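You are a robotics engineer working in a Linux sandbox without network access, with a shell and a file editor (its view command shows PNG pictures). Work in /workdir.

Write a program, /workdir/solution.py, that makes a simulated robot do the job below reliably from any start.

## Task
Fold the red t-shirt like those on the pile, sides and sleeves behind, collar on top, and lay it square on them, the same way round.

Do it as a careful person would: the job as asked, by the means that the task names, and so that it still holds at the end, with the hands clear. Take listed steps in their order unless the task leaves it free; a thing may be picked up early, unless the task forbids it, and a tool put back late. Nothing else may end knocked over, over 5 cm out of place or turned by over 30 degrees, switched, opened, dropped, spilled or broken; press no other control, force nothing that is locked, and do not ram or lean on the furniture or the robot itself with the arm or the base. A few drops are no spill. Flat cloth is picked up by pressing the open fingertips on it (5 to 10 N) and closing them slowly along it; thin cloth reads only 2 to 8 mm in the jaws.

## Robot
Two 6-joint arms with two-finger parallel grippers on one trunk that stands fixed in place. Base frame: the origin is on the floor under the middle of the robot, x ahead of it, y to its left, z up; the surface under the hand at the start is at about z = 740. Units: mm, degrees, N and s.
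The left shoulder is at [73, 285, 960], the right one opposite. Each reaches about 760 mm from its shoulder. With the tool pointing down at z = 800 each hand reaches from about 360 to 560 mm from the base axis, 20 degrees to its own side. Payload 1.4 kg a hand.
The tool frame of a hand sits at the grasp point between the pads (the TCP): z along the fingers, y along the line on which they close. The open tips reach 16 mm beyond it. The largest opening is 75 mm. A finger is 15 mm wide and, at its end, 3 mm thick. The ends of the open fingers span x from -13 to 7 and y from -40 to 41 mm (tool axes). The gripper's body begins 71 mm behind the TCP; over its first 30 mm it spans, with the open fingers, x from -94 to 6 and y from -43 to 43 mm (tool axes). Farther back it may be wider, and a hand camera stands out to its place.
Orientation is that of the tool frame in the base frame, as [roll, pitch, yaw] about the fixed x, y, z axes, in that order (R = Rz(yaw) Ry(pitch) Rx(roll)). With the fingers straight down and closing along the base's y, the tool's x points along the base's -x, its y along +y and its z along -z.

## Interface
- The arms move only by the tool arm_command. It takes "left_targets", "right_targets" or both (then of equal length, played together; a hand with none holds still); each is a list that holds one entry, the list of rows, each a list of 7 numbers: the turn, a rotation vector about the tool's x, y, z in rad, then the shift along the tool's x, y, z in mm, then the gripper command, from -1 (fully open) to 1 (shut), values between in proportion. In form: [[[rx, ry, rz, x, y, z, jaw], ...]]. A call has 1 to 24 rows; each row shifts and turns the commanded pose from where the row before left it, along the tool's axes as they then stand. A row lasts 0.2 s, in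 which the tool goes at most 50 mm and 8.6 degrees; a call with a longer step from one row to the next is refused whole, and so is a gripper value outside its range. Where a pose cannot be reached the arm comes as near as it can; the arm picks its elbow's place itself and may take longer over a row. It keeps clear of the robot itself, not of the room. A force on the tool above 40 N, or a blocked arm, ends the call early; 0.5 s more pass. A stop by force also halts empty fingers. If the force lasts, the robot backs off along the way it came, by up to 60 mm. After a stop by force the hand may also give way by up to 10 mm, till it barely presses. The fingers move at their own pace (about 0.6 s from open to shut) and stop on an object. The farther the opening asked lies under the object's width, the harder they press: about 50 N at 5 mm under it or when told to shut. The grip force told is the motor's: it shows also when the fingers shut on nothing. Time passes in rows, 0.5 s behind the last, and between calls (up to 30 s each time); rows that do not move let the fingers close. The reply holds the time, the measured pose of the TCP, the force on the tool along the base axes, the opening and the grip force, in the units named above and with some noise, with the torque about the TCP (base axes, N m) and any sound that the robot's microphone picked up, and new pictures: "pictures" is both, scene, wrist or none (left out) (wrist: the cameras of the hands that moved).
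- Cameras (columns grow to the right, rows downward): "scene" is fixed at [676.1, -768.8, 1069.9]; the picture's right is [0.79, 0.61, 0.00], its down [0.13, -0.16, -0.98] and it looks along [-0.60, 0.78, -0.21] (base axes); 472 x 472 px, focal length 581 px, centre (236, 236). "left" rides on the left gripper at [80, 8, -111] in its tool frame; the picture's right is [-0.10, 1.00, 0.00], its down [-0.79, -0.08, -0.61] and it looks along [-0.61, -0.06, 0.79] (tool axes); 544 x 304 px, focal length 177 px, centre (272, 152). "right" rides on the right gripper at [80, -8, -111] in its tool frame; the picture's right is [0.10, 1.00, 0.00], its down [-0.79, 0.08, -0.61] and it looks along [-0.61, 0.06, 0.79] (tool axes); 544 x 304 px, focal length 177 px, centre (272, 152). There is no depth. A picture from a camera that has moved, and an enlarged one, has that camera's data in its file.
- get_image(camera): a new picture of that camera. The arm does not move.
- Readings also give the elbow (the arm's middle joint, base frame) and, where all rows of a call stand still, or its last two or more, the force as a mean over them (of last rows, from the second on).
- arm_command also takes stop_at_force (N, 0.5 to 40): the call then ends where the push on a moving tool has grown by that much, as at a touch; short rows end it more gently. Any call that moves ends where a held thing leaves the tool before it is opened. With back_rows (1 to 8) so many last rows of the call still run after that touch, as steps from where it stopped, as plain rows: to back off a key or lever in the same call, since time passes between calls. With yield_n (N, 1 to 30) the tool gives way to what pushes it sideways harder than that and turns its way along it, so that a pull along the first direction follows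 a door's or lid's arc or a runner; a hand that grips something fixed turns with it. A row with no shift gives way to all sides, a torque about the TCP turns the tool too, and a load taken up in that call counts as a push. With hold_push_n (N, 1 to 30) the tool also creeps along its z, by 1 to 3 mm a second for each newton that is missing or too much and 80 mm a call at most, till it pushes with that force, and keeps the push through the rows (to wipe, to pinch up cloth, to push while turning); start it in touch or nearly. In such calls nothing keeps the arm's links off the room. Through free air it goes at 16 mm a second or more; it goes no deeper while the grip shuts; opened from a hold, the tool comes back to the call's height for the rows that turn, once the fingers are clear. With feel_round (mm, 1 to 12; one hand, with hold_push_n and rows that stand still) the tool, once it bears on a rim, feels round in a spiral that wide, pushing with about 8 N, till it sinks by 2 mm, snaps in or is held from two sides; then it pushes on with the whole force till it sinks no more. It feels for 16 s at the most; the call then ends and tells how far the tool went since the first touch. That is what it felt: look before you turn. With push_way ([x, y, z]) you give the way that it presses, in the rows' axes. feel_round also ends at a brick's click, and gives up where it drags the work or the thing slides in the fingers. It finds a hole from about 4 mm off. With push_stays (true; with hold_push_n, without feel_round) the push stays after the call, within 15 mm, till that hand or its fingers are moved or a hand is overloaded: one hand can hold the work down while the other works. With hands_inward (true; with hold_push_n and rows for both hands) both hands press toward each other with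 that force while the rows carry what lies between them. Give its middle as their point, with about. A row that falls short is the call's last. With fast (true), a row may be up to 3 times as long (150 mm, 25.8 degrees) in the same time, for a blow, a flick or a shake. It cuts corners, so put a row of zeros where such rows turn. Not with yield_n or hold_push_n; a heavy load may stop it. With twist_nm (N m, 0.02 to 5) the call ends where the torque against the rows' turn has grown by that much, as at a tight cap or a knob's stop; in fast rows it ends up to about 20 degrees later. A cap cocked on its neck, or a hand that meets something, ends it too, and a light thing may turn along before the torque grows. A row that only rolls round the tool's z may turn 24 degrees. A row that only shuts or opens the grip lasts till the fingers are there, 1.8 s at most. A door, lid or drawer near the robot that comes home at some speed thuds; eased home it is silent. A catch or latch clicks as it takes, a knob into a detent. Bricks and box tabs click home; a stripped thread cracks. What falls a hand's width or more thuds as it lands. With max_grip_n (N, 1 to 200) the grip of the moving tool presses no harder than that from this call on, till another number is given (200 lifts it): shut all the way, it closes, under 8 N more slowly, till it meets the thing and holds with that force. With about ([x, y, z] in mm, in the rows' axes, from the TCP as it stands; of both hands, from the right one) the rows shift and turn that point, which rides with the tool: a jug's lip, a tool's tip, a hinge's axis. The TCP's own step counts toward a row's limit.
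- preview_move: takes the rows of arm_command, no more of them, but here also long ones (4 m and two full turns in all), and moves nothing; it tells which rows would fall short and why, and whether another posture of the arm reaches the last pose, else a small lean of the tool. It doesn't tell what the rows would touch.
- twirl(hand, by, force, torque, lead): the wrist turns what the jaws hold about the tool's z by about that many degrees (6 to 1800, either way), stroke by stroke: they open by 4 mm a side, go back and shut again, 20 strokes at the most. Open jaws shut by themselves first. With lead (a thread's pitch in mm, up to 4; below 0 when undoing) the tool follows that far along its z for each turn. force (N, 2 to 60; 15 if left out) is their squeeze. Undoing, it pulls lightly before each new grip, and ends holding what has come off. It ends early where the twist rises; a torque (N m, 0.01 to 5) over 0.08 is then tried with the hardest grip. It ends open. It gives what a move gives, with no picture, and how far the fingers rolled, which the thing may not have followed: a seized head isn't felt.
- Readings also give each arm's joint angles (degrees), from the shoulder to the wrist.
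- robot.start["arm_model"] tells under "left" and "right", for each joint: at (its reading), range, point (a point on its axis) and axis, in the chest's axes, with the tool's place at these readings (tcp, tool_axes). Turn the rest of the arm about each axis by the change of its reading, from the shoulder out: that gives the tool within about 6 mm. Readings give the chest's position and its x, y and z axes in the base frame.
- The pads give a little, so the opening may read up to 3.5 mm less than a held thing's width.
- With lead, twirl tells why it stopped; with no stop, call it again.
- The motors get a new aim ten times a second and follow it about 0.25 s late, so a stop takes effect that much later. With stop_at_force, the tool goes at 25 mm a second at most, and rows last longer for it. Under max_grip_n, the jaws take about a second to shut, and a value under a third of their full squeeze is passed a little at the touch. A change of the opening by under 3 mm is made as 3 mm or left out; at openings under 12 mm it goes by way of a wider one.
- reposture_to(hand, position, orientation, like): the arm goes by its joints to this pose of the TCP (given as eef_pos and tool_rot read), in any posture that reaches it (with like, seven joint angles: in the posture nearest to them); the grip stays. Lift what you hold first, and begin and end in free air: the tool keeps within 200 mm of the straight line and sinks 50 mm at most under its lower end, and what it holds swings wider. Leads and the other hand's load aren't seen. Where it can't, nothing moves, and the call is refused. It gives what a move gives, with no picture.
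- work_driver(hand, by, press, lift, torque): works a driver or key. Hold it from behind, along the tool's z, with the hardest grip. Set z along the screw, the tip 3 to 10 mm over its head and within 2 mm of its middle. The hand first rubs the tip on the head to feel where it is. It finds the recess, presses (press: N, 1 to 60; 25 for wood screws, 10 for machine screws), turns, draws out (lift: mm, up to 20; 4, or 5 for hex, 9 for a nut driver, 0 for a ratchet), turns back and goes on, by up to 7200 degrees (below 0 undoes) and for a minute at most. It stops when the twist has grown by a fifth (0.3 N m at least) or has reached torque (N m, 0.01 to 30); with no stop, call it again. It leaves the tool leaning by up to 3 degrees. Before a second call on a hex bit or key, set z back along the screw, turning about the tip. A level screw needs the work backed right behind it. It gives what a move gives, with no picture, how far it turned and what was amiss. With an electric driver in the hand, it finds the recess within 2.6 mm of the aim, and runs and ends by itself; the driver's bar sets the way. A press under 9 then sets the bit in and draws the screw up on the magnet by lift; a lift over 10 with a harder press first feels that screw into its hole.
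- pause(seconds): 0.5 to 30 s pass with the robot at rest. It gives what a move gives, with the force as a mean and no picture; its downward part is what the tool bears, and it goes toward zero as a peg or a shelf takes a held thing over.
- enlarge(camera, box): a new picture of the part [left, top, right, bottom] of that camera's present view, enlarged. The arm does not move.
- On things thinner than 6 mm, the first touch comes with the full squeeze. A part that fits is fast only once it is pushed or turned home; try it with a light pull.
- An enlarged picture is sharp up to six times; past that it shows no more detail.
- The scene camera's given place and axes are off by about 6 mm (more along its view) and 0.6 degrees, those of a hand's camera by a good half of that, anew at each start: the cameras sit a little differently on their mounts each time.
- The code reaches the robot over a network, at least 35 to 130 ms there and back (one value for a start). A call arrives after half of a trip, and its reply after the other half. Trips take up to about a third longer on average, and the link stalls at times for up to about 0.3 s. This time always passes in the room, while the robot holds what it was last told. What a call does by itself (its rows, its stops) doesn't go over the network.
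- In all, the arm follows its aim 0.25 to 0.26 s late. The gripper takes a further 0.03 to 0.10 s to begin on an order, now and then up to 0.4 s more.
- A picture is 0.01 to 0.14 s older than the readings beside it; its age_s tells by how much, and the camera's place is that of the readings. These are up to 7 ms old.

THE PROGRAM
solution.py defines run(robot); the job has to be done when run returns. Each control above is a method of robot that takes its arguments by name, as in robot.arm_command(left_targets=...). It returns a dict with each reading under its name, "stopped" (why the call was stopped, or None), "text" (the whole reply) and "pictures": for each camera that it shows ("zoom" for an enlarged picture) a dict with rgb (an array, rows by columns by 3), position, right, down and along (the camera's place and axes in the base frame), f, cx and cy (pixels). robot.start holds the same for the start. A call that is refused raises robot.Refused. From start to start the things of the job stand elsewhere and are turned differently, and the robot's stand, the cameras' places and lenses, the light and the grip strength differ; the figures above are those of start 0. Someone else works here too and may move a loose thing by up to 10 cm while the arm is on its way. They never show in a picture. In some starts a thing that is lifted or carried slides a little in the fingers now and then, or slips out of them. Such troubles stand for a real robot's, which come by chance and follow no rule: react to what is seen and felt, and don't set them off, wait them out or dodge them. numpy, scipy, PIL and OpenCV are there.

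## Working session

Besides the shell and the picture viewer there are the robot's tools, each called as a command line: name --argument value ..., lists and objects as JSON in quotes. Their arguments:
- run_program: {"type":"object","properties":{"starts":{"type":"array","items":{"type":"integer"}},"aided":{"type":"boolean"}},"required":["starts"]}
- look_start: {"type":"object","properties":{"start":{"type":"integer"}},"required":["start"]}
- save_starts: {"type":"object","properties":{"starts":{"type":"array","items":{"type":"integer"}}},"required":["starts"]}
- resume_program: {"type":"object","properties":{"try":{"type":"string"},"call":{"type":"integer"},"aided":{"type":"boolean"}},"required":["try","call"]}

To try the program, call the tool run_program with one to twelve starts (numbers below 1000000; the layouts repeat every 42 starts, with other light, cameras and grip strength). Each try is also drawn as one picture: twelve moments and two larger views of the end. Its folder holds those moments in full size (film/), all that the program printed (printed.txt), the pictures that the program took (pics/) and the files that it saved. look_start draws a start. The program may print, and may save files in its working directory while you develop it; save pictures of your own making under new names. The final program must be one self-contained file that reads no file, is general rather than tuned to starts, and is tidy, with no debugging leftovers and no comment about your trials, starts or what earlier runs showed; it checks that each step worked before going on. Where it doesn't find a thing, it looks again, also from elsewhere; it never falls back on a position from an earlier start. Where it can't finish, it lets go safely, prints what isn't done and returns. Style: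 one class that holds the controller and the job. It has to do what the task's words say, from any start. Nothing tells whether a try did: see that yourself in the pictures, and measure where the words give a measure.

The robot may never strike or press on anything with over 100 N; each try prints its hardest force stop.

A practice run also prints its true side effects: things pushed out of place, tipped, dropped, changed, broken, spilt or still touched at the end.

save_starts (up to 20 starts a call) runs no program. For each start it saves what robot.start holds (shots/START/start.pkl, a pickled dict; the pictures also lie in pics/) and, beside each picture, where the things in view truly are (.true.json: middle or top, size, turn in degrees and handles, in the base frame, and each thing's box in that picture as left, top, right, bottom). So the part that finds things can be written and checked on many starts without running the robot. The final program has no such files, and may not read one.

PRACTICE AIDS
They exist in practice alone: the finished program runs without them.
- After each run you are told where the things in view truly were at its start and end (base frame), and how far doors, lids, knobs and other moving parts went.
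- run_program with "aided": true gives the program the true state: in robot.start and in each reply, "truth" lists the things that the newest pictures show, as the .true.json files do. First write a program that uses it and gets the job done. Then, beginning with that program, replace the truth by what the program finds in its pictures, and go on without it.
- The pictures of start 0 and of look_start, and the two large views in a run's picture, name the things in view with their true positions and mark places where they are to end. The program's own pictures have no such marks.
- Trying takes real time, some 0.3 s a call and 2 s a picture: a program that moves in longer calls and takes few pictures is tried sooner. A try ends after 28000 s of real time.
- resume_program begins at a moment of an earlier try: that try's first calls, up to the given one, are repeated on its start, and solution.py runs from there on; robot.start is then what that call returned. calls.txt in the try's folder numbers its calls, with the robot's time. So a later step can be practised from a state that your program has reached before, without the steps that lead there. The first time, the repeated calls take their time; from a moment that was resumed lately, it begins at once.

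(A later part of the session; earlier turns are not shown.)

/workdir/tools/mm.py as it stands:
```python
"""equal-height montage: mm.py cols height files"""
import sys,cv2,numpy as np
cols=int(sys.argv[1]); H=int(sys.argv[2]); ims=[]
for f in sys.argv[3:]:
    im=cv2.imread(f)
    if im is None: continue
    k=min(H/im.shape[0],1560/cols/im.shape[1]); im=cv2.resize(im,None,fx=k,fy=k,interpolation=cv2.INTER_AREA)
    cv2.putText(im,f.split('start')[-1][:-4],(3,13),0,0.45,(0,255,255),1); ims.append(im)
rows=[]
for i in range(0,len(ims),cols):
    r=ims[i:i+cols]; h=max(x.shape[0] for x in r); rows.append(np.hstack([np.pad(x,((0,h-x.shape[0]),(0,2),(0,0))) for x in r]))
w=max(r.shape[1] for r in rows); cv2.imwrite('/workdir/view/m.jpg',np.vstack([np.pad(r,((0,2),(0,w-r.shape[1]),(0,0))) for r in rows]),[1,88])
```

```bash
cd /workdir; cat dev/core.py | sed -n 861,1169p
```

```text
                if self.holds("left"):
                    return
            self.watch()
        raise Setback("the left hand does not catch the hanging shirt")

    def place_for_shirt(self, x, angle, margin):
        """Where the neck is to lie, so that the left sleeve is clear of the pile."""
        edge = min(spot(self.pile, u, -PILE_HALF[1], 0)[1] for u in (-PILE_HALF[0], 0))
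        return Place(vec(x, edge - margin, TABLE), angle)

    def spread(self):
        """Draw the shirt out on the table by the two corners held; gives where its neck should then lie."""
        neck = self.place_for_shirt(297, 36, 275)
        neck.middle[1] = min(neck.middle[1], -392)
        span = np.linalg.norm(self.pose("left")[0] - self.pose("right")[0]) + 18
        angle, roll = neck.angle - 48, {"left": 70, "right": -60}
        end = spot(neck, 414, 106, 0) - (max(span, 415) - span / 2) * heading(angle + 90)
        run = (end[0] - 208) / heading(angle)[0]

        def station(share, z, lean):
            return end - (1 - share) * run * heading(angle), angle, z, lean

        def go(*stations, **pace):
            self.travel({hand: [self.upright(hand, spot(Place(middle, a), 0, side * span / 2, TABLE + z + 4 * side),
                                             lean, roll[hand]) for middle, a, z, lean in stations]
                         for hand, side in SIDE.items()}, **pace)
            self.check_hold(*SIDE)

        go((vec(420, -290, 0), 0, 460, 75))
        go(station(0, 325, 30), gently=True)
        go(station(0.07, 265, 30), station(0.55, 135, 20), station(0.88, 48, 5), station(1, 22, 0), step=36)
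        self.jaws({"left": 40.0, "right": 44.0})
        ways = {}
        for hand in SIDE:
            tip, axes = self.pose(hand)
            back = -35 * axes[:, 2] + 8 * UP if hand == "left" else 14 * heading(neck.angle - 70) + 10 * UP
            ways[hand] = [(tip + back, axes), (tip + 1.5 * back + 70 * UP, axes)]
        self.travel(ways, 25)
        return Place(spot(neck, 8, 30, TABLE), neck.angle - 3)

    # ---- Folding ----

    def survey(self, near, along, across):
        """The patch that the shirt covers and whether its print shows, seen with the left hand out of the way."""
        self.jaw = {hand: 0.0 for hand in SIDE}
        self.swing({"left": self.solve("left", vec(380, 70, 1000), tool(-70, 25))})
        for points in (region(near, along, across, TABLE), area(vec(430, -420, 0), 220, 280, TABLE)):
            patch, face_up = shirt_patch(self.look("right", points), self.pile)
            if patch is not None:
                return patch, face_up
        raise Setback("the shirt is not to be seen on the table")

    def take_top(self, neck, across, near, far, most, swerve):
        """Pinch the cloth between near and far from the neck with both hands, so far to either side.

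        The left hand, at the end of its reach, twists by so much at most and by no more than swerve off its arm.
        """
        spots = {}
        for hand, lean in (("left", 38), ("right", -14)):
            tip = spot(neck, (near + far) / 2, SIDE[hand] * across, TABLE + 10 + 2 * SIDE[hand])
            twist = min(most, neck.angle - 90 - bearing(hand, tip) + swerve) if hand == "left" else 25
            yaw = neck.angle - 90 - SIDE[hand] * twist
            self.grips[hand] = Grip(across, twist, self.least_lean(hand, tip, yaw, lean))
            spots[hand] = tip, tool(yaw, self.grips[hand].lean)
        self.pinch(spots, heading(neck.angle), far - near)

    def change_grips(self, *hands, **changes):
        self.grips.update({hand: self.grips[hand]._replace(**changes) for hand in hands})

    def carry(self, place, *stations, **pace):
        """Take the held top edge through stations, each so far along a place and so high over it."""
        self.travel({hand: [(spot(place, u, SIDE[hand] * grip.across, place.middle[2] + z),
                             tool(place.angle - 90 - SIDE[hand] * grip.twist, grip.lean)) for u, z in stations]
                     for hand, grip in self.grips.items()}, **pace)
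        self.check_hold(*SIDE)

    def shake_out(self, neck, goal):
        """Lift the shirt by its shoulders and lay it down on its face, with the neck at the goal."""
        self.take_top(neck, 132.0, 37.0, 83.0, 14.0, 0.0)
        self.change_grips(*SIDE, across=136.0)
        self.change_grips("left", lean=20)
        self.carry(neck, (105, 130), (190, 400), step=36)
        self.carry(goal, (414, 372), gently=True)
        self.carry(goal, (408, 322), (215, 172), (67, 70), step=33)
        self.carry(goal, (77, 20), (68, 14), step=18)
        rows = {}
        for hand, side in SIDE.items():
            down, back = (TABLE - 3 + 4 * side - self.pose(hand)[0][2]) * UP, -22 * heading(goal.angle)
            steps = np.array([down / 3] * 3 + [0 * down] + [back / 6] * 6)
            rows[hand] = self.strokes(hand, steps, np.interp(range(10), [3, 9], [0, 60]))
        self.send(rows)
        self.travel({hand: [(self.pose(hand)[0] + 80 * UP, self.pose(hand)[1])] for hand in SIDE}, 25)

    def find_shirt(self, near, edge, length, tolerance, reach=70.0):
        """The patch of the shirt that lies on its face, and the place of its neck by the fit of these edge points."""
        patch, face_up = self.survey(near, (-30, length), (-230, 230))
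        neck, misfit = fit_edge(patch, edge, near, reach)
        if misfit > tolerance:
            raise Setback("the shirt does not lie as it should")
        if face_up:
            raise FaceUp("the shirt lies face up")
        return patch, neck, misfit

    def flatten(self, neck):
        """Shake the roughly spread shirt out and slide it by its hem till it lies flat; gives its patch and its neck."""
        goal = self.place_for_shirt(256, 20, 276)
        self.shake_out(neck, goal)
        _, neck, _ = self.find_shirt(goal, body_outline(), 420, 3.0)
        for u, stroke, tolerance in ((365, 62, 0.25), (340, 48, 0.4)):
            tip = spot(neck, u, 0, TABLE + 6)
            self.slide(tip, bearing("right", tip), stroke * heading(neck.angle - 22))
            patch, neck, misfit = self.find_shirt(Place(spot(neck, 35, 0, TABLE), neck.angle - 3), body_outline(), 420, 3.0)
            collar = fit_edge(patch, top_edge(66, 66), neck, 15, 6)[1]
            if misfit < 1.4 and collar < tolerance and all(sleeve_spot(patch, neck, side) for side in (-1, 1)):
                return patch, neck
        raise Setback("the shirt does not lie flat")

    def turn_over(self, goal, axes, rise):
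        """Take the cloth in the right hand along an arch, so high, to the goal."""
        tip, first = self.pose("right")
        spin = Rotation.from_matrix(first.T @ axes).as_rotvec()
        self.travel({"right": [(tip + (goal - tip) * (1 - np.cos(np.pi * t)) / 2 + rise * np.sin(np.pi * t) * UP,
                                first @ Rotation.from_rotvec(t * spin).as_matrix()) for t in np.linspace(0, 1, 7)[1:]]}, 33)
        self.check_hold("right")

    def fold_side(self, patch, neck, side):
        """Turn a side over onto the back by its sleeve, and smooth the sleeve out."""
        place = sleeve_spot(patch, neck, side)
        if place is None:
            raise Setback("a sleeve is not spread out")
        (u, v), inward = place, -side * heading(neck.angle + 90)
        self.pinch({"right": self.squarely("right", spot(neck, u, side * v, TABLE + 6), neck.angle)}, inward, follow=20.0)
        root = v - 23
        goal = spot(neck, u - 8, side * (2 * STRIP_HALF - root + 18), TABLE + 23 + 3 * side)
        self.turn_over(goal, tool(neck.angle, 0), 0.7 * (root - STRIP_HALF))
        short = np.clip(2 * (self.fold_edge(neck, side) - STRIP_HALF - 4), 0, 50)
        self.travel({"right": [(goal + short * inward, tool(neck.angle, 0))]}, 25)
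        self.let_go({"right": 55 * inward}, 32.0, 1.0)

    def fold_sides(self, patch, neck):
        """Fold both sides in; gives the neck of the strip that is left, where both hands reach it."""
        self.fold_side(patch, neck, -1)
        patch, neck, _ = self.find_shirt(neck, top_edge(66, 125), 260, 1.2)
        self.fold_side(patch, neck, 1)
        return self.draw_near(self.find_strip(neck, 420))

    def fold_edge(self, neck, side):
        """How far from the middle line the fold lies that the right hand is making."""
        rgb, seen = chart(self.snap("right"), TABLE + 8)
        v = np.arange(50.0, 200)
        bare = sample(seen & ~is_red(rgb), neck, np.arange(60.0, 111, 5)[:, None], side * v) > 0.5
        bare = np.minimum(bare[:, :-6], bare[:, 6:])
        return np.median(v[bare.argmax(1)])

    def find_strip(self, near, length):
        """Place of the folded strip's neck, midway between its sides and heading along them."""
        patch, _ = self.survey(near, (-30, length), (-130, 150))
        neck, misfit = fit_edge(patch, top_edge(66, 66), near)
        u = np.arange(40, 141, 20)
        right, left = side_edges(patch, neck, u)
        if misfit > 0.9 or not 145 < np.median(right + left) < 225 or max(right + left) > 250:
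            raise Setback("the sides are not folded in properly")
        slope = np.polyfit(u, (left - right) / 2, 1)[0]
        slope -= np.clip(slope, -0.05, 0.05)
        return Place(spot(neck, 0, ((left - right) / 2 - slope * u)[:3].mean(), TABLE), neck.angle + np.degrees(slope))

    def draw_near(self, neck):
        """Slide the strip by its collar till the left arm reaches it well; gives its new place."""
        for _ in range(4):
            tip = spot(neck, 40, 62, TABLE)
            reach = level(tip - foot("left"), 0)
            if np.linalg.norm(reach) < 630 and tip[0] > 255:
                return neck
            shift = vec(282 - tip[0], max(-568 - reach[1], 0), 0)
            twist = -shift[1] / 7
            self.slide(spot(neck, 6, 20, TABLE + 6), neck.angle, shift, twist)
            neck = self.find_strip(Place(neck.middle + shift, neck.angle + twist), 220)
        raise Setback("the strip does not come within reach")

    def lift_strip(self, neck):
        """Take the strip by its collar end and let it hang."""
        self.take_top(neck, GRIP_ACROSS, GRIP_FROM, GRIP_TO, 17.0, 35.0)
        self.change_grips(*SIDE, across=GRIP_ACROSS + 1, twist=25)
        self.change_grips("left", lean=32)
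        self.carry(neck, (85, 130), (150, DROP + 85), step=36)

    def lay_lower_half(self):
        """Lay the hanging strip's hem on the pile and its lower half toward the robot; twisting keeps its sides shut."""
        self.change_grips("left", twist=35, lean=53)
        self.change_grips("right", twist=40, lean=-40)
        self.carry(self.pile, (13, DROP + 42), gently=True)
        self.call("pause", seconds=0.7)
        self.carry(self.pile, *[(u, DROP - z) for u, z in ((3, 4), (-52, 24), (-109, 62), (-148, 115), (-152, 165))], step=28)

    def lay_upper_half(self):
        """Lay the upper half back over the lower, ending with the grips square to the pile."""
        self.change_grips("left", twist=25, lean=32)
        self.change_grips("right", twist=25, lean=-14)
        self.carry(self.pile, (-148, 168), (-67, 140), (1, 85), step=28)
        self.change_grips(*SIDE, twist=0)
        self.carry(self.pile, (32, 48), (28, 30), step=28)

    def release(self):
        """Open the jaws and stroke the collar flat as they leave."""
        self.jaws({hand: 30.0 for hand in SIDE})
        ahead, poses = heading(self.pile.angle), {hand: self.pose(hand) for hand in SIDE}
        self.travel({hand: [(tip + u * ahead + z * UP, axes) for u, z in ((25, -3), (60, -8), (110, -10))]
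                     + [(tip + 125 * ahead - 100 * axes[:, 2], axes)] for hand, (tip, axes) in poses.items()}, 25)

    def lay_on_pile(self, neck):
        """Hang the strip over the pile, lay its lower half toward the robot and its upper half back over that."""
        self.lift_strip(neck)
        self.lay_lower_half()
        self.lay_upper_half()
        self.release()

    def stroke_collar(self):
        """Hold the folded shirt down with the left hand and stroke its collar end out with the right."""
        def poses(v, axes, *stations):
            return [(spot(self.pile, u, v, PILE_TOP + z), axes) for u, z in stations]

        hold = poses(40, tool(self.pile.angle - 90, 50), (-45, 120), (-45, 55), (-45, 14))
        wipe = poses(-5, tool(self.pile.angle, -15), (15, 120), (15, 55), (15, 18), (60, 14), (140, 10), (150, 110))
        self.jaw = {"left": 0.0, "right": 70.0}
        self.swing({"left": self.solve("left", *hold[0]), "right": self.solve("right", *wipe[0])})
        self.travel({"left": hold[1:2], "right": wipe[1:2]})
        self.settle({"left": hold[1], "right": wipe[1]})
        self.travel({"left": hold[2:], "right": wipe[2:3]}, 18)
        self.travel({"right": wipe[3:]}, 25)
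        self.travel({"left": hold[:1]}, 25)

    def inspect(self):
        """What lies on the pile: its outline and the middle of its print, along and across it, and the collar's state."""
        self.rest("right")
        rgb = chart(self.look("left", area(self.pile.middle, 160, 150, PILE_TOP + 10)), PILE_TOP + 25)[0]
        self.rest("left")
        found = printed_patch(rgb)
        if not found:
            raise Untidy("the print is not on top")
        mark = Place(level(middle_of(found[1] > 0.5), PILE_TOP), self.pile.angle)
        points = np.r_[outlines(found[0], 0)[0] + CHART_ORIGIN, [mark.middle[:2]]]
        points = (points - self.pile.middle[:2]) @ turn(UP, self.pile.angle)[:2, :2]
        self.collar = np.clip(points[-1, 0] + 118, 60, 105)
        return points[:-1], points[-1], collar_roughness(rgb, mark)

    def check_packet(self):
        """See that the shirt lies square on the pile with its collar flat; a turned-back collar is stroked out."""
        outline, mark, roughness = self.inspect()
        if roughness > 0.2:
            self.stroke_collar()
            outline, mark, roughness = self.inspect()
        if (abs(outline - [4, 0]).max(0) > PILE_HALF + [26, 22]).any() or (abs(mark - [-18, 0]) > [30, 18]).any():
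            raise Untidy("the shirt does not lie square on the pile")
        if roughness > 0.22:
            raise Untidy("the collar does not lie flat")

    # ---- The job ----

    def fold(self, basket):
        """Fold the shirt onto the pile; when a step fails, take it up from where it lies and begin anew."""
        in_basket, on_pile, headings, toward = True, False, cycle(CORNER_HEADINGS), CORNER_HEADINGS[0]
        while True:
            try:
                in_basket = in_basket and self.take_from_basket(basket)
                if not in_basket and not self.take_from_table(toward):
                    if not on_pile:
                        raise Setback("the shirt is not to be seen")
                    self.take_from_pile()
                    headings = cycle(CORNER_HEADINGS[1:])
                self.catch_low_tip()
                in_basket = on_pile = False
                _, neck, _ = self.find_shirt(self.spread(), top_edge(110, 238), 220, 1.1, 130.0)
                headings = cycle(CORNER_HEADINGS)
                neck = self.fold_sides(*self.flatten(neck))
                self.rest("right")
                self.pile, on_pile = self.find_pile(self.pile.middle), True
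                self.lay_on_pile(neck)
                return self.check_packet()
            except Setback as setback:
                if self.state["time"] > (REFOLD_UNTIL if isinstance(setback, Untidy) else RETRY_UNTIL):
                    raise
                print(f"Beginning anew: {setback}.")
                toward = 120 if isinstance(setback, FaceUp) else next(headings)
                self.set_down()

    def work(self):
        """Do the job; where that cannot be, let go safely and say what is not done."""
        undone = ["the shirt is not folded on the pile"]
        try:
            self.pile = self.find_pile(self.calibrate() + vec(50, 0, 0))
            self.rest("left")
            home = self.find_basket(BASKET_ZONE)
            undone.append("the basket is not back in its place")
            basket = self.move_basket(home, ASIDE)
            try:
                self.fold(basket)
            except Untidy as flaw:
                print(f"Not done: {flaw}.")
            undone.pop(0)
            self.move_basket(self.find_basket(basket), home)
            self.rest("right")
        except (Setback, self.robot.Refused) as trouble:
            print(f"Not done: {' and '.join(undone)} ({trouble}).")
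            with suppress(Setback, self.robot.Refused):
                self.set_down()


def run(robot):
    ShirtFolder(robot).work()
```

```bash
cd /workdir; for d in runs/029_*; do echo "== $d"; cut -c1-170 $d/log.txt | grep -E "shift|strip neck|Beginning|Not done|=====|outline" | head -40; done | head -220
```

```text
== runs/029_start251
206 wipe shift [62. -7. -0.]
266 strip neck [3, 9] [ 301. -349.] 12.7 misfit 0.15 [[386, 155, 2], [385, -147, 13], [91, 43, 8], [95, 53, 33], [3, 4, 2]]
266 drag shift [-44.  11.   0.]
281 strip neck [21, -7] [ 278. -340.] 12.5 misfit 0.16 [[396, 144, 2], [385, -155, 13], [94, 40, 8], [99, 52, 32], [2, 5, 2]]
344 end outline [-136.  -94.] [114.  95.] mark [-38.   1.] rough 0.10
== runs/029_start252
196 wipe shift [62. -4. -0.]
249 strip neck [-3, 7] [ 298. -359.] 15.2 misfit 0.14 [[423, 99, 18], [374, -149, 2], [99, -26, 39], [114, 33, 34], [1, 4, 2]]
249 drag shift [-39.  22.   0.]
263 strip neck [17, -9] [ 278. -343.] 12.6 misfit 0.19 [[431, 95, 18], [379, -150, 2], [101, -28, 38], [118, 32, 34], [0, 4, 2]]
323 end outline [-123.  -95.] [117.  93.] mark [-32.  -1.] rough 0.14
== runs/029_start253
203 wipe shift [62. -5. -0.]
256 strip neck [3, 7] [ 303. -375.] 13.1 misfit 0.14 [[386, 166, 2], [392, -143, 13], [94, -3, 23], [107, 47, 31], [2, 2, 2]]
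256 drag shift [-47.  42.   0.]
271 strip neck [12, -3] [ 269. -339.] 8.0 misfit 0.14 [[398, 154, 2], [394, -153, 12], [97, -6, 23], [113, 44, 30], [4, 3, 2]]
334 end outline [-130.  -94.] [112.  98.] mark [-37.   2.] rough 0.11
== runs/029_start254
214 wipe shift [ 60. -14.  -0.]
229 wipe shift [47. -7. -0.]
285 strip neck [1, 4] [ 349. -352.] 13.2 misfit 0.10 [[422, 75, 23], [377, -139, 7], [95, -24, 20], [115, 37, 26], [3, 1, 2]]
285 drag shift [-92.  16.   0.]
301 strip neck [24, -3] [ 281. -335.] 12.1 misfit 0.14 [[433, 54, 18], [377, -143, 6], [99, -24, 21], [121, 35, 26], [3, 1, 2]]
369 end outline [-122.  -91.] [125.  96.] mark [-29.   8.] rough 0.13
== runs/029_start255
197 wipe shift [61. -9. -0.]
258 strip neck [2, 3] [ 299. -403.] 12.0 misfit 0.18 [[393, 163, 2], [394, -146, 26], [84, -2, 33], [112, 50, 30], [1, 4, 2]]
258 drag shift [-43.  65.   0.]
274 strip neck [7, -9] [ 263. -345.] 2.8 misfit 0.24 [[397, 157, 2], [400, -148, 28], [91, -5, 34], [119, 45, 28], [2, 4, 2]]
274 drag shift [-18.  17.   0.]
288 strip neck [11, -2] [ 256. -333.] 0.5 misfit 0.23 [[396, 159, 2], [401, -145, 28], [92, -6, 34], [119, 45, 28], [2, 4, 2]]
356 end outline [-137. -106.] [108.  85.] mark [-41.  -3.] rough 0.11
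Not done: the shirt does not lie square on the pile.
== runs/029_start256
197 wipe shift [62. -1. -0.]
260 strip neck [3, 5] [ 306. -360.] 17.3 misfit 0.10 [[375, 168, 2], [386, -141, 9], [93, 28, 12], [97, 23, 47], [-1, 5, 2]]
260 drag shift [-45.  23.   0.]
274 strip neck [13, -6] [ 276. -342.] 14.5 misfit 0.14 [[386, 159, 2], [387, -146, 8], [96, 26, 10], [100, 25, 45], [0, 5, 2]]
338 end outline [-125.  -95.] [105. 110.] mark [-40.  -5.] rough 0.09
== runs/029_start257
200 wipe shift [62. -8. -0.]
258 strip neck [0, 13] [ 294. -398.] 8.8 misfit 0.13 [[387, 169, 6], [385, -138, 2], [84, -9, 24], [100, 30, 24], [2, 3, 2]]
258 drag shift [-42.  64.   0.]
272 strip neck [16, -20] [ 268. -355.] 1.6 misfit 0.18 [[391, 168, 6], [389, -143, 3], [86, -9, 24], [102, 31, 23], [2, 5, 2]]
272 drag shift [-24.  27.   0.]
283 strip neck [21, -13] [ 264. -345.] -0.8 misfit 0.18 [[388, 172, 6], [391, -139, 3], [86, -9, 24], [102, 30, 23], [1, 5, 2]]
283 drag shift [-23.  19.   0.]
294 strip neck [22, -11] [ 262. -342.] -1.3 misfit 0.17 [[388, 172, 6], [390, -139, 3], [87, -9, 24], [102, 31, 23], [1, 5, 2]]
294 drag shift [-21.  15.   0.]
305 strip neck [22, -10] [ 262. -341.] -1.7 misfit 0.16 [[388, 173, 6], [391, -138, 3], [86, -9, 24], [102, 32, 23], [2, 5, 2]]
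Beginning anew: the strip does not come within reach.
Beginning anew: the shirt does not lie as it should.
Beginning anew: the shirt does not lie as it should.
Beginning anew: the shirt does not lie as it should.
Beginning anew: the left hand cannot pinch at [ 291. -335.  752.].
Beginning anew: the shirt does not lie as it should.
Beginning anew: the fingers catch no cloth.
Beginning anew: the fingers catch no cloth.
== runs/029_start258
206 wipe shift [62. -2. -0.]
258 strip neck [-1, 12] [ 300. -381.] 13.6 misfit 0.14 [[385, 159, 6], [375, -131, 4], [105, 27, 12], [112, 34, 51], [1, 5, 2]]
258 drag shift [-43.  46.   0.]
273 strip neck [12, -3] [ 270. -339.] 7.5 misfit 0.16 [[393, 149, 7], [374, -138, 3], [108, 23, 8], [115, 34, 50], [-2, 5, 2]]
332 end outline [-129. -100.] [116.  98.] mark [-40.   2.] rough 0.10
== runs/029_start259
202 wipe shift [62. -3. -0.]
256 strip neck [0, 6] [ 304. -366.] 15.1 misfit 0.14 [[386, 172, 2], [412, -78, 17], [86, 20, 15], [114, 36, 35], [3, 4, 2]]
256 drag shift [-45.  29.   0.]
271 strip neck [18, -8] [ 278. -343.] 11.7 misfit 0.19 [[396, 163, 2], [416, -84, 17], [88, 18, 16], [118, 36, 34], [2, 4, 2]]
330 end outline [-110.  -89.] [135. 125.] mark [16. 24.] rough 0.10
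Not done: the shirt does not lie square on the pile.
== runs/029_start260
201 wipe shift [62. -5. -0.]
255 strip neck [-2, 6] [ 291. -397.] 13.2 misfit 0.12 [[390, 156, 2], [377, -126, 2], [83, -1, 20], [105, -41, 34], [3, 3, 2]]
255 drag shift [-34.  62.   0.]
269 strip neck [13, -18] [ 272. -354.] 6.1 misfit 0.15 [[386, 156, 2], [381, -125, 3], [83, -3, 19], [103, -44, 33], [2, 2, 2]]
269 drag shift [-23.  25.   0.]
280 strip neck [16, -13] [ 265. -346.] 4.2 misfit 0.15 [[388, 160, 2], [387, -121, 3], [86, -4, 19], [107, -44, 33], [4, 2, 2]]
280 drag shift [-19.  20.   0.]
292 strip neck [20, -13] [ 267. -345.] 4.0 misfit 0.15 [[386, 160, 2], [385, -120, 3], [84, -3, 19], [104, -44, 33], [1, 2, 2]]
292 drag shift [-21.  16.   0.]
303 strip neck [18, -10] [ 265. -342.] 3.6 misfit 0.15 [[387, 159, 2], [384, -122, 3], [84, -4, 20], [105, -44, 33], [2, 2, 2]]
Beginning anew: the strip does not come within reach.
Beginning anew: the left hand cannot pinch at [ 334. -329.  752.].
Beginning anew: the left hand cannot pinch at [ 324. -324.  752.].
Beginning anew: the left hand cannot pinch at [ 331. -323.  752.].
Beginning anew: the shirt does not lie as it should.
Beginning anew: the shirt lies face up.
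== runs/029_start315
196 wipe shift [62. -5. -0.]
251 strip neck [-3, 9] [ 298. -431.] 13.7 misfit 0.12 [[392, 157, 2], [379, -149, 12], [91, -11, 29], [112, 37, 34], [1, 6, 2]]
251 drag shift [-41.  97.   0.]
266 strip neck [4, -3] [ 262. -341.] -2.1 misfit 0.13 [[390, 159, 2], [386, -146, 12], [91, -15, 29], [112, 35, 33], [-1, 4, 2]]
266 drag shift [-22.  16.   0.]
278 strip neck [21, -7] [ 261. -337.] -3.3 misfit 0.13 [[387, 163, 2], [387, -142, 12], [91, -15, 29], [111, 36, 33], [-2, 5, 2]]
336 end outline [-134. -105.] [106.  94.] mark [-48. -12.] rough 0.12
Not done: the shirt does not lie square on the pile.
== runs/029_start316
206 wipe shift [61. -9. -0.]
262 strip neck [-2, 3] [ 293. -436.] 13.0 misfit 0.12 [[429, 81, 11], [393, -155, 10], [113, 27, 8], [99, 3, 44], [2, 4, 2]]
262 drag shift [-37. 100.   0.]
278 strip neck [1, -2] [ 258. -340.] -2.6 misfit 0.16 [[432, 77, 11], [395, -159, 9], [113, 23, 8], [99, 0, 44], [-1, 4, 2]]
278 drag shift [-18.  15.   0.]
290 strip neck [10, -1] [ 249. -330.] -5.2 misfit 0.16 [[433, 84, 11], [399, -152, 9], [114, 26, 8], [100, 3, 44], [1, 5, 2]]
355 end outline [-131. -103.] [109. 100.] mark [-40.  -5.] rough 0.10
```

```bash
cd /workdir; cat dev/lab.py | head -150; tail -12 runs/029_start259/log.txt | cut -c1-260; tail -8 runs/029_start258/log.txt | cut -c1-260; cat tools/rel.py; ls runs/029_start259
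```

```text
"""logging, pictures and truth around the core class"""
import os,pickle,time,contextlib,traceback,sys
import core
from core import *
np.set_printoptions(precision=1,suppress=True,linewidth=220)
TAGS=dict(calibrate='cal',find_pile='pile',move_basket='basket',find_basket='basket',take_from_basket='heap',take_from_table='regrip',take_from_pile='off',catch_low_tip='hang',spread='lay',shake_out='shake',fold_side='sleeve',find_strip='strip',draw_near='drag',lift_strip='lift',stroke_collar='stroke',release='release',lay_lower_half='lower',lay_upper_half='upper',inspect='end',set_down='down')
class TimeUp(Exception): pass
class Lab(ShirtFolder):
    LIMIT=72*60
    def __init__(s,robot):
        super().__init__(robot); s.n=0; s.np=0; s.tag='cal'; s.t0=time.time(); s.trace=open('trace.txt','w'); s.off=np.zeros(3); s.things={}; s.N=None
        s.no=int(os.getcwd().split('start')[-1].split('_')[0]); s.dry=os.getcwd().startswith('/tmp'); s.note_truth()
        for m,t in TAGS.items():
            if hasattr(s,m): setattr(s,m,s.tagged(getattr(s,m),t))
        def fit(patch,edge,near,*a):
            M,m=fit_edge(patch,edge,near,*a)
            if len(a)<2:
                s.N=M; s.say('neck',s.local(near,M.middle)[:2],M.middle[:2].round(),'%.1f misfit %.2f'%(M.angle,m),s.local(M,s.corners()))
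                if s.tag in('strip','half'): s.say('edges',*[e.astype(int) for e in side_edges(patch,M,[30,60,100,140,180,240,300,360])])
            else: s.say('collar %.2f'%m)
            return M,m
        core.fit_edge=fit
    def tagged(s,f,t):
        def g(*a,**k):
            s.tag=t; r=f(*a,**k)
            if t=='cal' and 'pile' in s.things: P=s.things['pile']; s.off=level(r-(np.array(P['centre'])-52*heading(P['yaw']+90)),0); s.say('off',s.off,s.error['left'][3:6],s.error['right'][3:6],s.gains['left'],s.gains['right'])
            if t=='pile' and 'pile' in s.things: P=s.things['pile']; s.say(r.middle,'%.0f'%r.angle,s.local(r,P['centre']+s.off),'%.1f'%(r.angle-P['yaw']-90))
            if t=='hang': s.say('caught',*[(h[0],int(np.argmin(d)),int(d.min())) for h in SIDE for d in [np.linalg.norm(s.corners()-s.pose(h)[0],axis=1)]],'span %.0f'%np.linalg.norm(s.pose('left')[0]-s.pose('right')[0]))
            if t=='shake': s.tag='shaken'
            if t=='lay': s.tag='first'
            if t=='sleeve': s.tag='half'
            if t=='end':
                s.scene(area(s.pile.middle,150,150,790)); s.note(); s.say('outline',r[0].min(0).round(),r[0].max(0).round(),'mark',r[1].round(),'rough %.2f'%r[2])
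                if 'shirt' in s.things: T=s.things['shirt']; s.say('box',s.local(s.pile,np.array(T['corners'])+s.off),T['top_z'],s.local(s.pile,s.things['pile']['centre']+s.off))
            return r
        return g
    def note_truth(s):
        for t in s.state.get('truth',[]):
            k={'red t-shirt':'shirt','shirt basket':'basket'}.get(t['name'],'pile' if t['centre'][2]>760 else 'low'); s.things[k]=t
    def call(s,name,**a):
        if time.time()-s.t0>s.LIMIT: raise TimeUp()
        r=super().call(name,**a); s.n+=1; s.note_truth(); st=s.state; T=s.things.get('shirt',{})
        print(s.n,name[:3],s.tag,'%.1f %.0f'%(st['time'],time.time()-s.t0),*[x for h in SIDE for x in(h[0].upper(),s.pose(h)[0].round().astype(int).tolist(),st[h+'_contact_force'],st[h+'_opening'],st[h+'_grip_force'])],'|',T.get('own_corners'),T.get('neck'),T.get('lies_open'),r.get('stopped') or '',file=s.trace,flush=True)
        if r.get('stopped'): print('  stopped',s.tag,r['stopped'][:110])
        return r
    def snap(s,hand,points=None):
        v=super().snap(hand,points); s.np+=1
        if not s.dry:
            n=f'{s.np:02d}_{s.tag}'; cv2.imwrite(n+'.png',v.rgb[...,::-1])
            pickle.dump(dict(view=v._asdict(),things=dict(s.things),off=s.off,hand=hand,pose={h:s.pose(h) for h in SIDE},q=s.joints(hand),error=s.error,jaw=dict(s.jaw),pile=s.pile and tuple(s.pile),N=s.N and tuple(s.N)),open(n+'.pkl','wb'))
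        return v
    def scene(s,points):
        if s.dry: return
        p=s.robot.start['pictures']['scene']; v=View(p['rgb'],vec(*p['position']),np.array([p[k] for k in('right','down','along')]),p['f'],vec(p['cx'],p['cy']),None)
        uv=project(v,points); box=np.r_[np.clip(uv.min(0)-10,0,440),np.clip(uv.max(0)+10,30,472)]
        z=s.call('enlarge',camera='scene',box=[int(b) for b in box])['pictures']['zoom']; s.np+=1; cv2.imwrite(f'{s.np:02d}_{s.tag}_scene.png',z['rgb'][...,::-1])
    def say(s,*a): print('%.0f'%s.state['time'],s.tag,*a,flush=True)
    def corners(s):
        T=s.things.get('shirt'); return np.array(T['own_corners']+[T['neck']])+s.off if T else np.zeros((5,3))
    def press(s,h,*a):
        p0=s.pose(h)[0]; t=s.state['time']; w=super().press(h,*a); b=s.N.angle if s.N else 0
        s.say('press',h[0],s.local(s.N,p0) if s.N else p0.round(),'slide',((s.pose(h)[0]-p0)@turn(UP,b)).round(),'r %.0f t %.1f'%(np.linalg.norm((p0-foot(h))[:2]),s.state['time']-t),s.state[h+'_opening'],s.state[h+'_grip_force']); return w
    def local(s,P,p): return ((p-P.middle)@turn(UP,P.angle)).round().astype(int).tolist()
    def note(s,*a): s.say(*a,s.local(s.pile,np.array([s.pose(h)[0] for h in SIDE])),s.local(s.pile,s.corners()),[s.state[h+'_opening'] for h in SIDE])
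    def follow(s,*a,**k):
        try: super().follow(*a,**k)
        except Setback as e: s.say('SHORT',e,s.state.get('text','')[:300]); raise
    def slide(s,*a):
        flat=s.tag in('shaken','flat'); s.tag='wipe' if flat else 'drag'; s.say('shift',a[2].round()); super().slide(*a); s.tag='flat' if flat else 'drag'
    def fold_edge(s,N,side):
        e=95. if s.dry else super().fold_edge(N,side); s.say('edge',e,s.local(N,s.pose('right')[0])); return e
def quiet(cls):
    def run(robot):
        with open('log.txt','w',buffering=1) as o, contextlib.redirect_stdout(o):
            try: cls(robot).job()
            except TimeUp: print('time up')
            except Exception: traceback.print_exc(file=o)
    return run
297 lift press r [35, -71, 20] slide [ -1.   1. -12.] r 288 t 4.2 4.3 43.2
299 lift grips [(17, 39), (25, -14)]
306 lower 13 [[12, 70, 399], [14, -67, 400]] [[92, 37, 34], [64, -6, 45], [40, 25, 370], [60, 68, 313], [-5, 0, 362]] [5.1, 4.3]
311 lower -152 [[-143, 63, 192], [-147, -65, 192]] [[69, 67, 19], [54, -9, 23], [-115, 24, 150], [-101, 69, 93], [-169, 6, 153]] [4.7, 3.9]
314 upper 1 [[-2, 69, 86], [-3, -68, 83]] [[68, 72, 19], [54, -10, 24], [35, 27, 49], [-8, 70, 23], [-25, 14, 54]] [4.7, 3.9]
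315 upper 28 [[29, 64, 35], [29, -65, 34]] [[70, 73, 14], [57, -11, 11], [47, 30, 12], [-3, 69, 13], [-4, 12, 30]] [4.7, 3.9]
319 release RELEASED [[153, 124, 110], [151, -93, 121]] [[76, 70, 6], [58, -7, 11], [65, 31, 8], [17, 74, 14], [127, 1, -23]] [29.6, 29.6]
330 end [[-12, 375, 182], [-75, -355, 185]] [[76, 70, 6], [58, -7, 11], [65, 31, 8], [17, 74, 14], [127, 1, -23]] [0.0, 29.6]
330 end outline [-110.  -89.] [135. 125.] mark [16. 24.] rough 0.10
330 end box [[-89, -44, 52], [108, -82, 25], [153, 77, -22], [-73, 127, 7]] 844.0 [0, 3, -8]
Not done: the shirt does not lie square on the pile.
358 basket FINISHED
313 lower -152 [[-148, 66, 195], [-146, -65, 192]] [[40, 3, 11], [35, -28, 24], [-136, 20, 140], [-116, 71, 118], [-182, 7, 185]] [6.1, 4.8]
316 upper 1 [[-2, 64, 86], [-5, -68, 82]] [[40, 3, 11], [35, -31, 25], [6, 15, 30], [2, 88, 20], [-36, 7, 66]] [6.1, 4.8]
317 upper 28 [[29, 65, 32], [31, -66, 34]] [[43, 4, 13], [35, -25, 6], [10, 15, 22], [3, 86, 3], [-3, 8, 35]] [6.1, 4.8]
321 release RELEASED [[151, 125, 107], [152, -93, 122]] [[43, 5, 13], [35, -24, 9], [11, 16, 23], [5, 87, 4], [108, 8, 4]] [30.0, 29.8]
332 end [[-48, 398, 183], [-58, -337, 184]] [[43, 5, 13], [35, -24, 9], [11, 16, 23], [5, 87, 4], [108, 8, 4]] [0.0, 29.8]
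332 end outline [-129. -100.] [116.  98.] mark [-40.   2.] rough 0.10
332 end box [[-118, 85, -3], [-119, -87, 21], [84, -78, 15], [96, 94, 9]] 815.0 [1, -2, -8]
359 basket FINISHED
import sys,glob,re,ast; sys.path[:0]=['/workdir/dev','/workdir/tools']
from ch import *
b=sys.argv[1]; tags=sys.argv[2].split(',')
for r in sorted(glob.glob(f'runs/{b}_start*')):
    e=sorted(glob.glob(r+'/*_end.pkl'))
    if not e: continue
    d=load(e[0]); P=Place(*d['pile']); off=d['off']; loc=lambda p:((np.array(p)-P.middle)@turn(UP,P.angle)).round().astype(int).tolist()
    print(r,[l.strip()[4:] for l in open(r+'/log.txt') if 'lift press' in l][:2])
    for l in open(r+'/trace.txt'):
        w=l.split()
        if w[2]=='end': break
        if w[2] in tags:
            a=re.findall(r'\[\[.*?\]\]|\[.*?\]',l); a=[ast.literal_eval(x) for x in a]
            print('  ',w[2],w[3],loc(a[0]),loc(a[2]),'F',a[1][2],a[3][2],'neck',loc(a[5]+off),'hem',loc(a[4][0]+off),loc(a[4][1]+off))
01_cal.pkl
01_cal.png
02_cal.pkl
02_cal.png
03_cal.pkl
03_cal.png
04_cal.pkl
04_cal.png
05_cal.pkl
05_cal.png
06_cal.pkl
06_cal.png
07_cal.pkl
07_cal.png
08_cal.pkl
08_cal.png
09_cal.pkl
09_cal.png
10_cal.pkl
10_cal.png
11_cal.pkl
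11_cal.png
12_cal.pkl
12_cal.png
13_pile.pkl
13_pile.png
14_basket.pkl
14_basket.png
15_basket.pkl
15_basket.png
16_heap.pkl
16_heap.png
17_hang.pkl
17_hang.png
18_hang.pkl
18_hang.png
19_hang.pkl
19_hang.png
20_hang.pkl
20_hang.png
21_first.pkl
21_first.png
22_shaken.pkl
22_shaken.png
23_flat.pkl
23_flat.png
24_sleeve.pkl
24_sleeve.png
25_half.pkl
25_half.png
26_sleeve.pkl
26_sleeve.png
27_strip.pkl
27_strip.png
28_strip.pkl
28_strip.png
29_pile.pkl
29_pile.png
30_lower.pkl
30_lower.png
31_upper.pkl
31_upper.png
32_end.pkl
32_end.png
33_end_scene.png
34_basket.pkl
34_basket.png
35_basket.pkl
35_basket.png
calls.txt
film
film.png
log.txt
pics
printed.txt
solution.py
trace.txt
```

```bash
cd /workdir; python3 -W ignore tools/rel.py 029 lower,upper,release | cut -c1-170 | awk '/^runs/{print; n=0; next} {print}' | grep -E "^runs|release|upper" | head -90; python3 tools/mm.py 3 420 runs/029_start259/30_lower.png runs/029_start259/31_upper.png runs/029_start259/32_end.png runs/029_start259/33_end_scene.png runs/029_start259/28_strip.png runs/029_start259/23_flat.png
```

```text
runs/029_start251 ['lift press l [32, 62, 26] slide [  8.   3. -12.] r 620 t 6.8 4.0 51.0', 'lift press r [36, -69, 20] slide [  1.   3. -12.] r 286 t 8.8 7.6 7.8']
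   upper 326.3 [-3, 66, 83] [-3, -66, 83] F -0.6 -0.7 neck [-34, 11, 72] hem [52, 51, 15] [23, -6, 27]
   upper 327.7 [29, 65, 33] [29, -65, 34] F 1.0 1.0 neck [-7, 14, 38] hem [55, 50, 10] [26, -8, 12]
   upper 327.7 [29, 65, 33] [29, -65, 34] F 1.0 1.0 neck [-7, 14, 38] hem [55, 50, 10] [26, -8, 12]
   release 328.9 [30, 68, 32] [29, -67, 33] F -0.1 0.3 neck [-9, 13, 40] hem [55, 48, 10] [26, -7, 15]
   release 331.4 [150, 128, 106] [150, -96, 117] F -1.1 -0.7 neck [109, 9, 4] hem [54, 47, 7] [26, -8, 16]
runs/029_start252 ['lift press l [34, 66, 21] slide [ 6. -2. -4.] r 619 t 8.8 7.0 7.2', 'lift press r [33, -67, 20] slide [  2.   2. -14.] r 284 t 4.7 4.4 34.0']
   upper 306.6 [-4, 66, 81] [-6, -66, 82] F -0.5 -0.1 neck [-30, 3, 50] hem [67, 50, 10] [46, -8, 24]
   upper 307.9 [32, 63, 35] [32, -65, 34] F 0.0 0.6 neck [-1, 3, 37] hem [70, 44, 13] [48, -4, 11]
   upper 307.9 [32, 63, 35] [32, -65, 34] F 0.0 0.6 neck [-1, 3, 37] hem [70, 44, 14] [48, -4, 11]
   release 309.2 [32, 64, 34] [32, -66, 33] F -0.1 0.2 neck [-5, 3, 37] hem [69, 44, 10] [48, -4, 14]
   release 311.6 [153, 126, 108] [154, -93, 122] F -0.6 -1.1 neck [105, 1, 4] hem [71, 37, 9] [47, -3, 12]
runs/029_start253 ['lift press l [34, 59, 24] slide [ 8.  2. -9.] r 622 t 9.0 7.3 8.7', 'lift press r [35, -74, 22] slide [  2.   2. -14.] r 276 t 3.9 4.5 48.4']
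   upper 313.7 [-5, 66, 84] [-1, -66, 83] F 0.6 0.6 neck [-37, 13, 64] hem [51, 17, 20] [39, -38, 14]
   upper 315.2 [30, 66, 34] [30, -66, 35] F 0.0 0.5 neck [-2, 11, 31] hem [53, 17, 13] [39, -38, 10]
   upper 315.2 [30, 66, 34] [30, -66, 35] F 0.0 0.5 neck [-2, 11, 31] hem [53, 17, 13] [39, -38, 10]
   release 320.9 [31, 66, 33] [28, -68, 32] F 0.5 -0.1 neck [-11, 14, 33] hem [53, 17, 14] [39, -38, 12]
   release 323.4 [154, 124, 106] [152, -94, 122] F 0.2 -0.5 neck [107, 13, 8] hem [52, 17, 10] [39, -38, 12]
runs/029_start254 ['lift press l [32, 63, 24] slide [ 8. -3. -8.] r 615 t 8.9 7.0 7.1', 'lift press r [35, -71, 21] slide [ -1.   1. -13.] r 287 t 8.6 3.2 55.3']
   upper 352.5 [-5, 67, 83] [-4, -69, 83] F -1.3 0.7 neck [-36, 8, 67] hem [52, 22, 16] [44, -3, 22]
   upper 354.0 [28, 65, 33] [30, -66, 35] F 0.5 0.7 neck [-7, 10, 33] hem [53, 23, 21] [47, -2, 14]
   upper 354.0 [28, 65, 33] [30, -66, 35] F 0.5 0.7 neck [-7, 11, 33] hem [53, 23, 21] [47, -2, 14]
   release 355.1 [29, 67, 32] [29, -68, 33] F -0.6 0.3 neck [-11, 13, 34] hem [52, 22, 21] [46, -2, 16]
   release 357.6 [150, 126, 107] [151, -94, 123] F -0.3 -1.1 neck [114, 5, 3] hem [54, 21, 15] [47, -2, 14]
runs/029_start255 ['lift press l [33, 64, 25] slide [ 8. -0. -8.] r 613 t 8.8 7.0 8.8', 'lift press r [35, -70, 20] slide [  5.   4. -12.] r 254 t 9.0 7.5 7.9']
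   upper 339.8 [-1, 67, 83] [-4, -63, 87] F -0.3 -0.6 neck [-28, 6, 67] hem [54, 2, 18] [43, -41, 16]
   upper 341.2 [32, 65, 35] [33, -66, 33] F 1.1 1.5 neck [6, 4, 34] hem [55, -1, 17] [42, -42, 7]
   upper 341.2 [32, 65, 35] [33, -66, 33] F 1.1 1.5 neck [6, 4, 34] hem [55, -1, 17] [42, -42, 7]
   release 342.4 [31, 67, 33] [33, -68, 32] F 0.0 0.6 neck [1, 4, 34] hem [55, -2, 16] [43, -42, 8]
   release 344.8 [152, 125, 108] [155, -94, 121] F -0.1 -0.3 neck [98, 4, 4] hem [54, -2, 14] [43, -42, 9]
runs/029_start256 ['lift press l [32, 60, 23] slide [ 7.  2. -9.] r 621 t 8.6 3.4 39.5', 'lift press r [36, -73, 20] slide [  4.   2. -14.] r 288 t 8.7 7.3 6.6']
   upper 321.9 [-1, 63, 84] [-3, -68, 83] F 0.0 -0.6 neck [-31, 8, 80] hem [74, 75, 13] [26, -1, 12]
   upper 323.4 [30, 66, 35] [29, -65, 33] F 1.7 0.5 neck [8, 10, 46] hem [72, 76, 9] [24, 1, 8]
   upper 323.4 [30, 66, 35] [29, -65, 33] F 1.7 0.5 neck [8, 10, 43] hem [72, 76, 9] [24, 1, 8]
   release 324.4 [30, 68, 34] [29, -65, 32] F 0.2 0.0 neck [6, 6, 44] hem [71, 77, 6] [24, 2, 10]
   release 326.8 [156, 123, 113] [150, -95, 120] F -0.3 -0.6 neck [98, 8, 4] hem [74, 75, 6] [24, 2, 11]
runs/029_start258 ['lift press l [35, 59, 25] slide [ 8.  2. -9.] r 623 t 8.0 6.7 9.7', 'lift press r [34, -71, 22] slide [  3.   3. -14.] r 274 t 3.8 5.0 42.6']
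   upper 315.5 [-2, 64, 86] [-5, -67, 82] F -0.3 0.6 neck [-36, 7, 66] hem [40, 3, 11] [35, -31, 25]
   upper 317.2 [29, 65, 32] [30, -66, 34] F 0.8 0.1 neck [-3, 8, 35] hem [43, 4, 13] [35, -25, 6]
   upper 317.2 [29, 65, 32] [30, -66, 34] F 0.8 0.1 neck [-3, 8, 35] hem [43, 4, 13] [35, -25, 6]
   release 318.2 [30, 66, 31] [30, -67, 32] F 0.5 -0.3 neck [-7, 9, 35] hem [43, 5, 15] [35, -24, 9]
   release 320.6 [151, 125, 107] [152, -92, 122] F -1.2 -0.5 neck [108, 8, 4] hem [43, 5, 13] [35, -24, 9]
runs/029_start259 ['lift press l [33, 62, 24] slide [ 9. -1. -3.] r 623 t 8.8 8.2 6.9', 'lift press r [35, -71, 20] slide [ -1.   1. -12.] r 288 t 4.2 4.3 43.2']
   upper 313.5 [-2, 68, 86] [-3, -68, 83] F 0.8 0.1 neck [-25, 14, 54] hem [68, 72, 19] [54, -10, 24]
   upper 315.1 [29, 64, 35] [29, -64, 34] F 1.9 0.6 neck [-4, 12, 30] hem [70, 73, 14] [57, -11, 11]
   upper 315.1 [29, 64, 35] [29, -64, 34] F 1.9 0.6 neck [-4, 12, 30] hem [70, 73, 14] [57, -11, 11]
   release 316.2 [27, 67, 31] [29, -66, 34] F -0.5 0.4 neck [-10, 13, 30] hem [70, 70, 12] [56, -9, 12]
   release 318.8 [153, 124, 110] [151, -93, 121] F 0.1 -0.1 neck [127, 1, -23] hem [76, 70, 6] [58, -7, 11]
runs/029_start315 ['lift press l [31, 64, 24] slide [ 8.  2. -9.] r 622 t 4.8 3.6 60.0', 'lift press r [35, -68, 22] slide [  0.   1. -14.] r 255 t 3.6 5.0 48.6']
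   upper 318.7 [-2, 66, 83] [-5, -66, 82] F 0.2 -0.2 neck [-28, 10, 66] hem [41, -15, 17] [38, -49, 18]
   upper 320.4 [29, 65, 33] [31, -68, 35] F 0.2 0.2 neck [6, 7, 32] hem [44, -16, 5] [41, -51, 11]
   upper 320.4 [29, 65, 33] [31, -68, 35] F 0.2 0.2 neck [6, 7, 32] hem [44, -16, 5] [41, -51, 11]
   release 321.5 [27, 68, 29] [31, -69, 34] F -0.3 0.3 neck [4, 5, 35] hem [43, -16, 6] [41, -51, 11]
   release 324.0 [149, 125, 109] [157, -94, 129] F -0.1 -0.2 neck [95, 7, 4] hem [43, -16, 7] [41, -51, 10]
runs/029_start316 ['lift press l [33, 61, 23] slide [ 9. -2. -7.] r 616 t 5.4 4.4 41.2', 'lift press r [36, -72, 20] slide [  4.   6. -11.] r 242 t 4.2 4.6 55.1']
   upper 333.5 [-5, 68, 81] [-2, -64, 82] F -0.1 -0.3 neck [-28, 9, 66] hem [49, 37, 11] [44, -65, 18]
   upper 335.0 [31, 65, 36] [33, -67, 33] F 1.6 0.7 neck [8, 8, 30] hem [52, 37, 7] [44, -64, 10]
   upper 335.0 [31, 65, 36] [33, -67, 33] F 1.6 0.7 neck [8, 7, 30] hem [52, 37, 7] [44, -64, 10]
   release 340.7 [31, 69, 34] [33, -71, 31] F 1.3 -0.4 neck [-1, 9, 32] hem [51, 37, 10] [44, -64, 10]
   release 343.4 [151, 128, 109] [153, -97, 121] F -0.6 0.4 neck [100, 11, 4] hem [52, 37, 6] [45, -64, 10]
```

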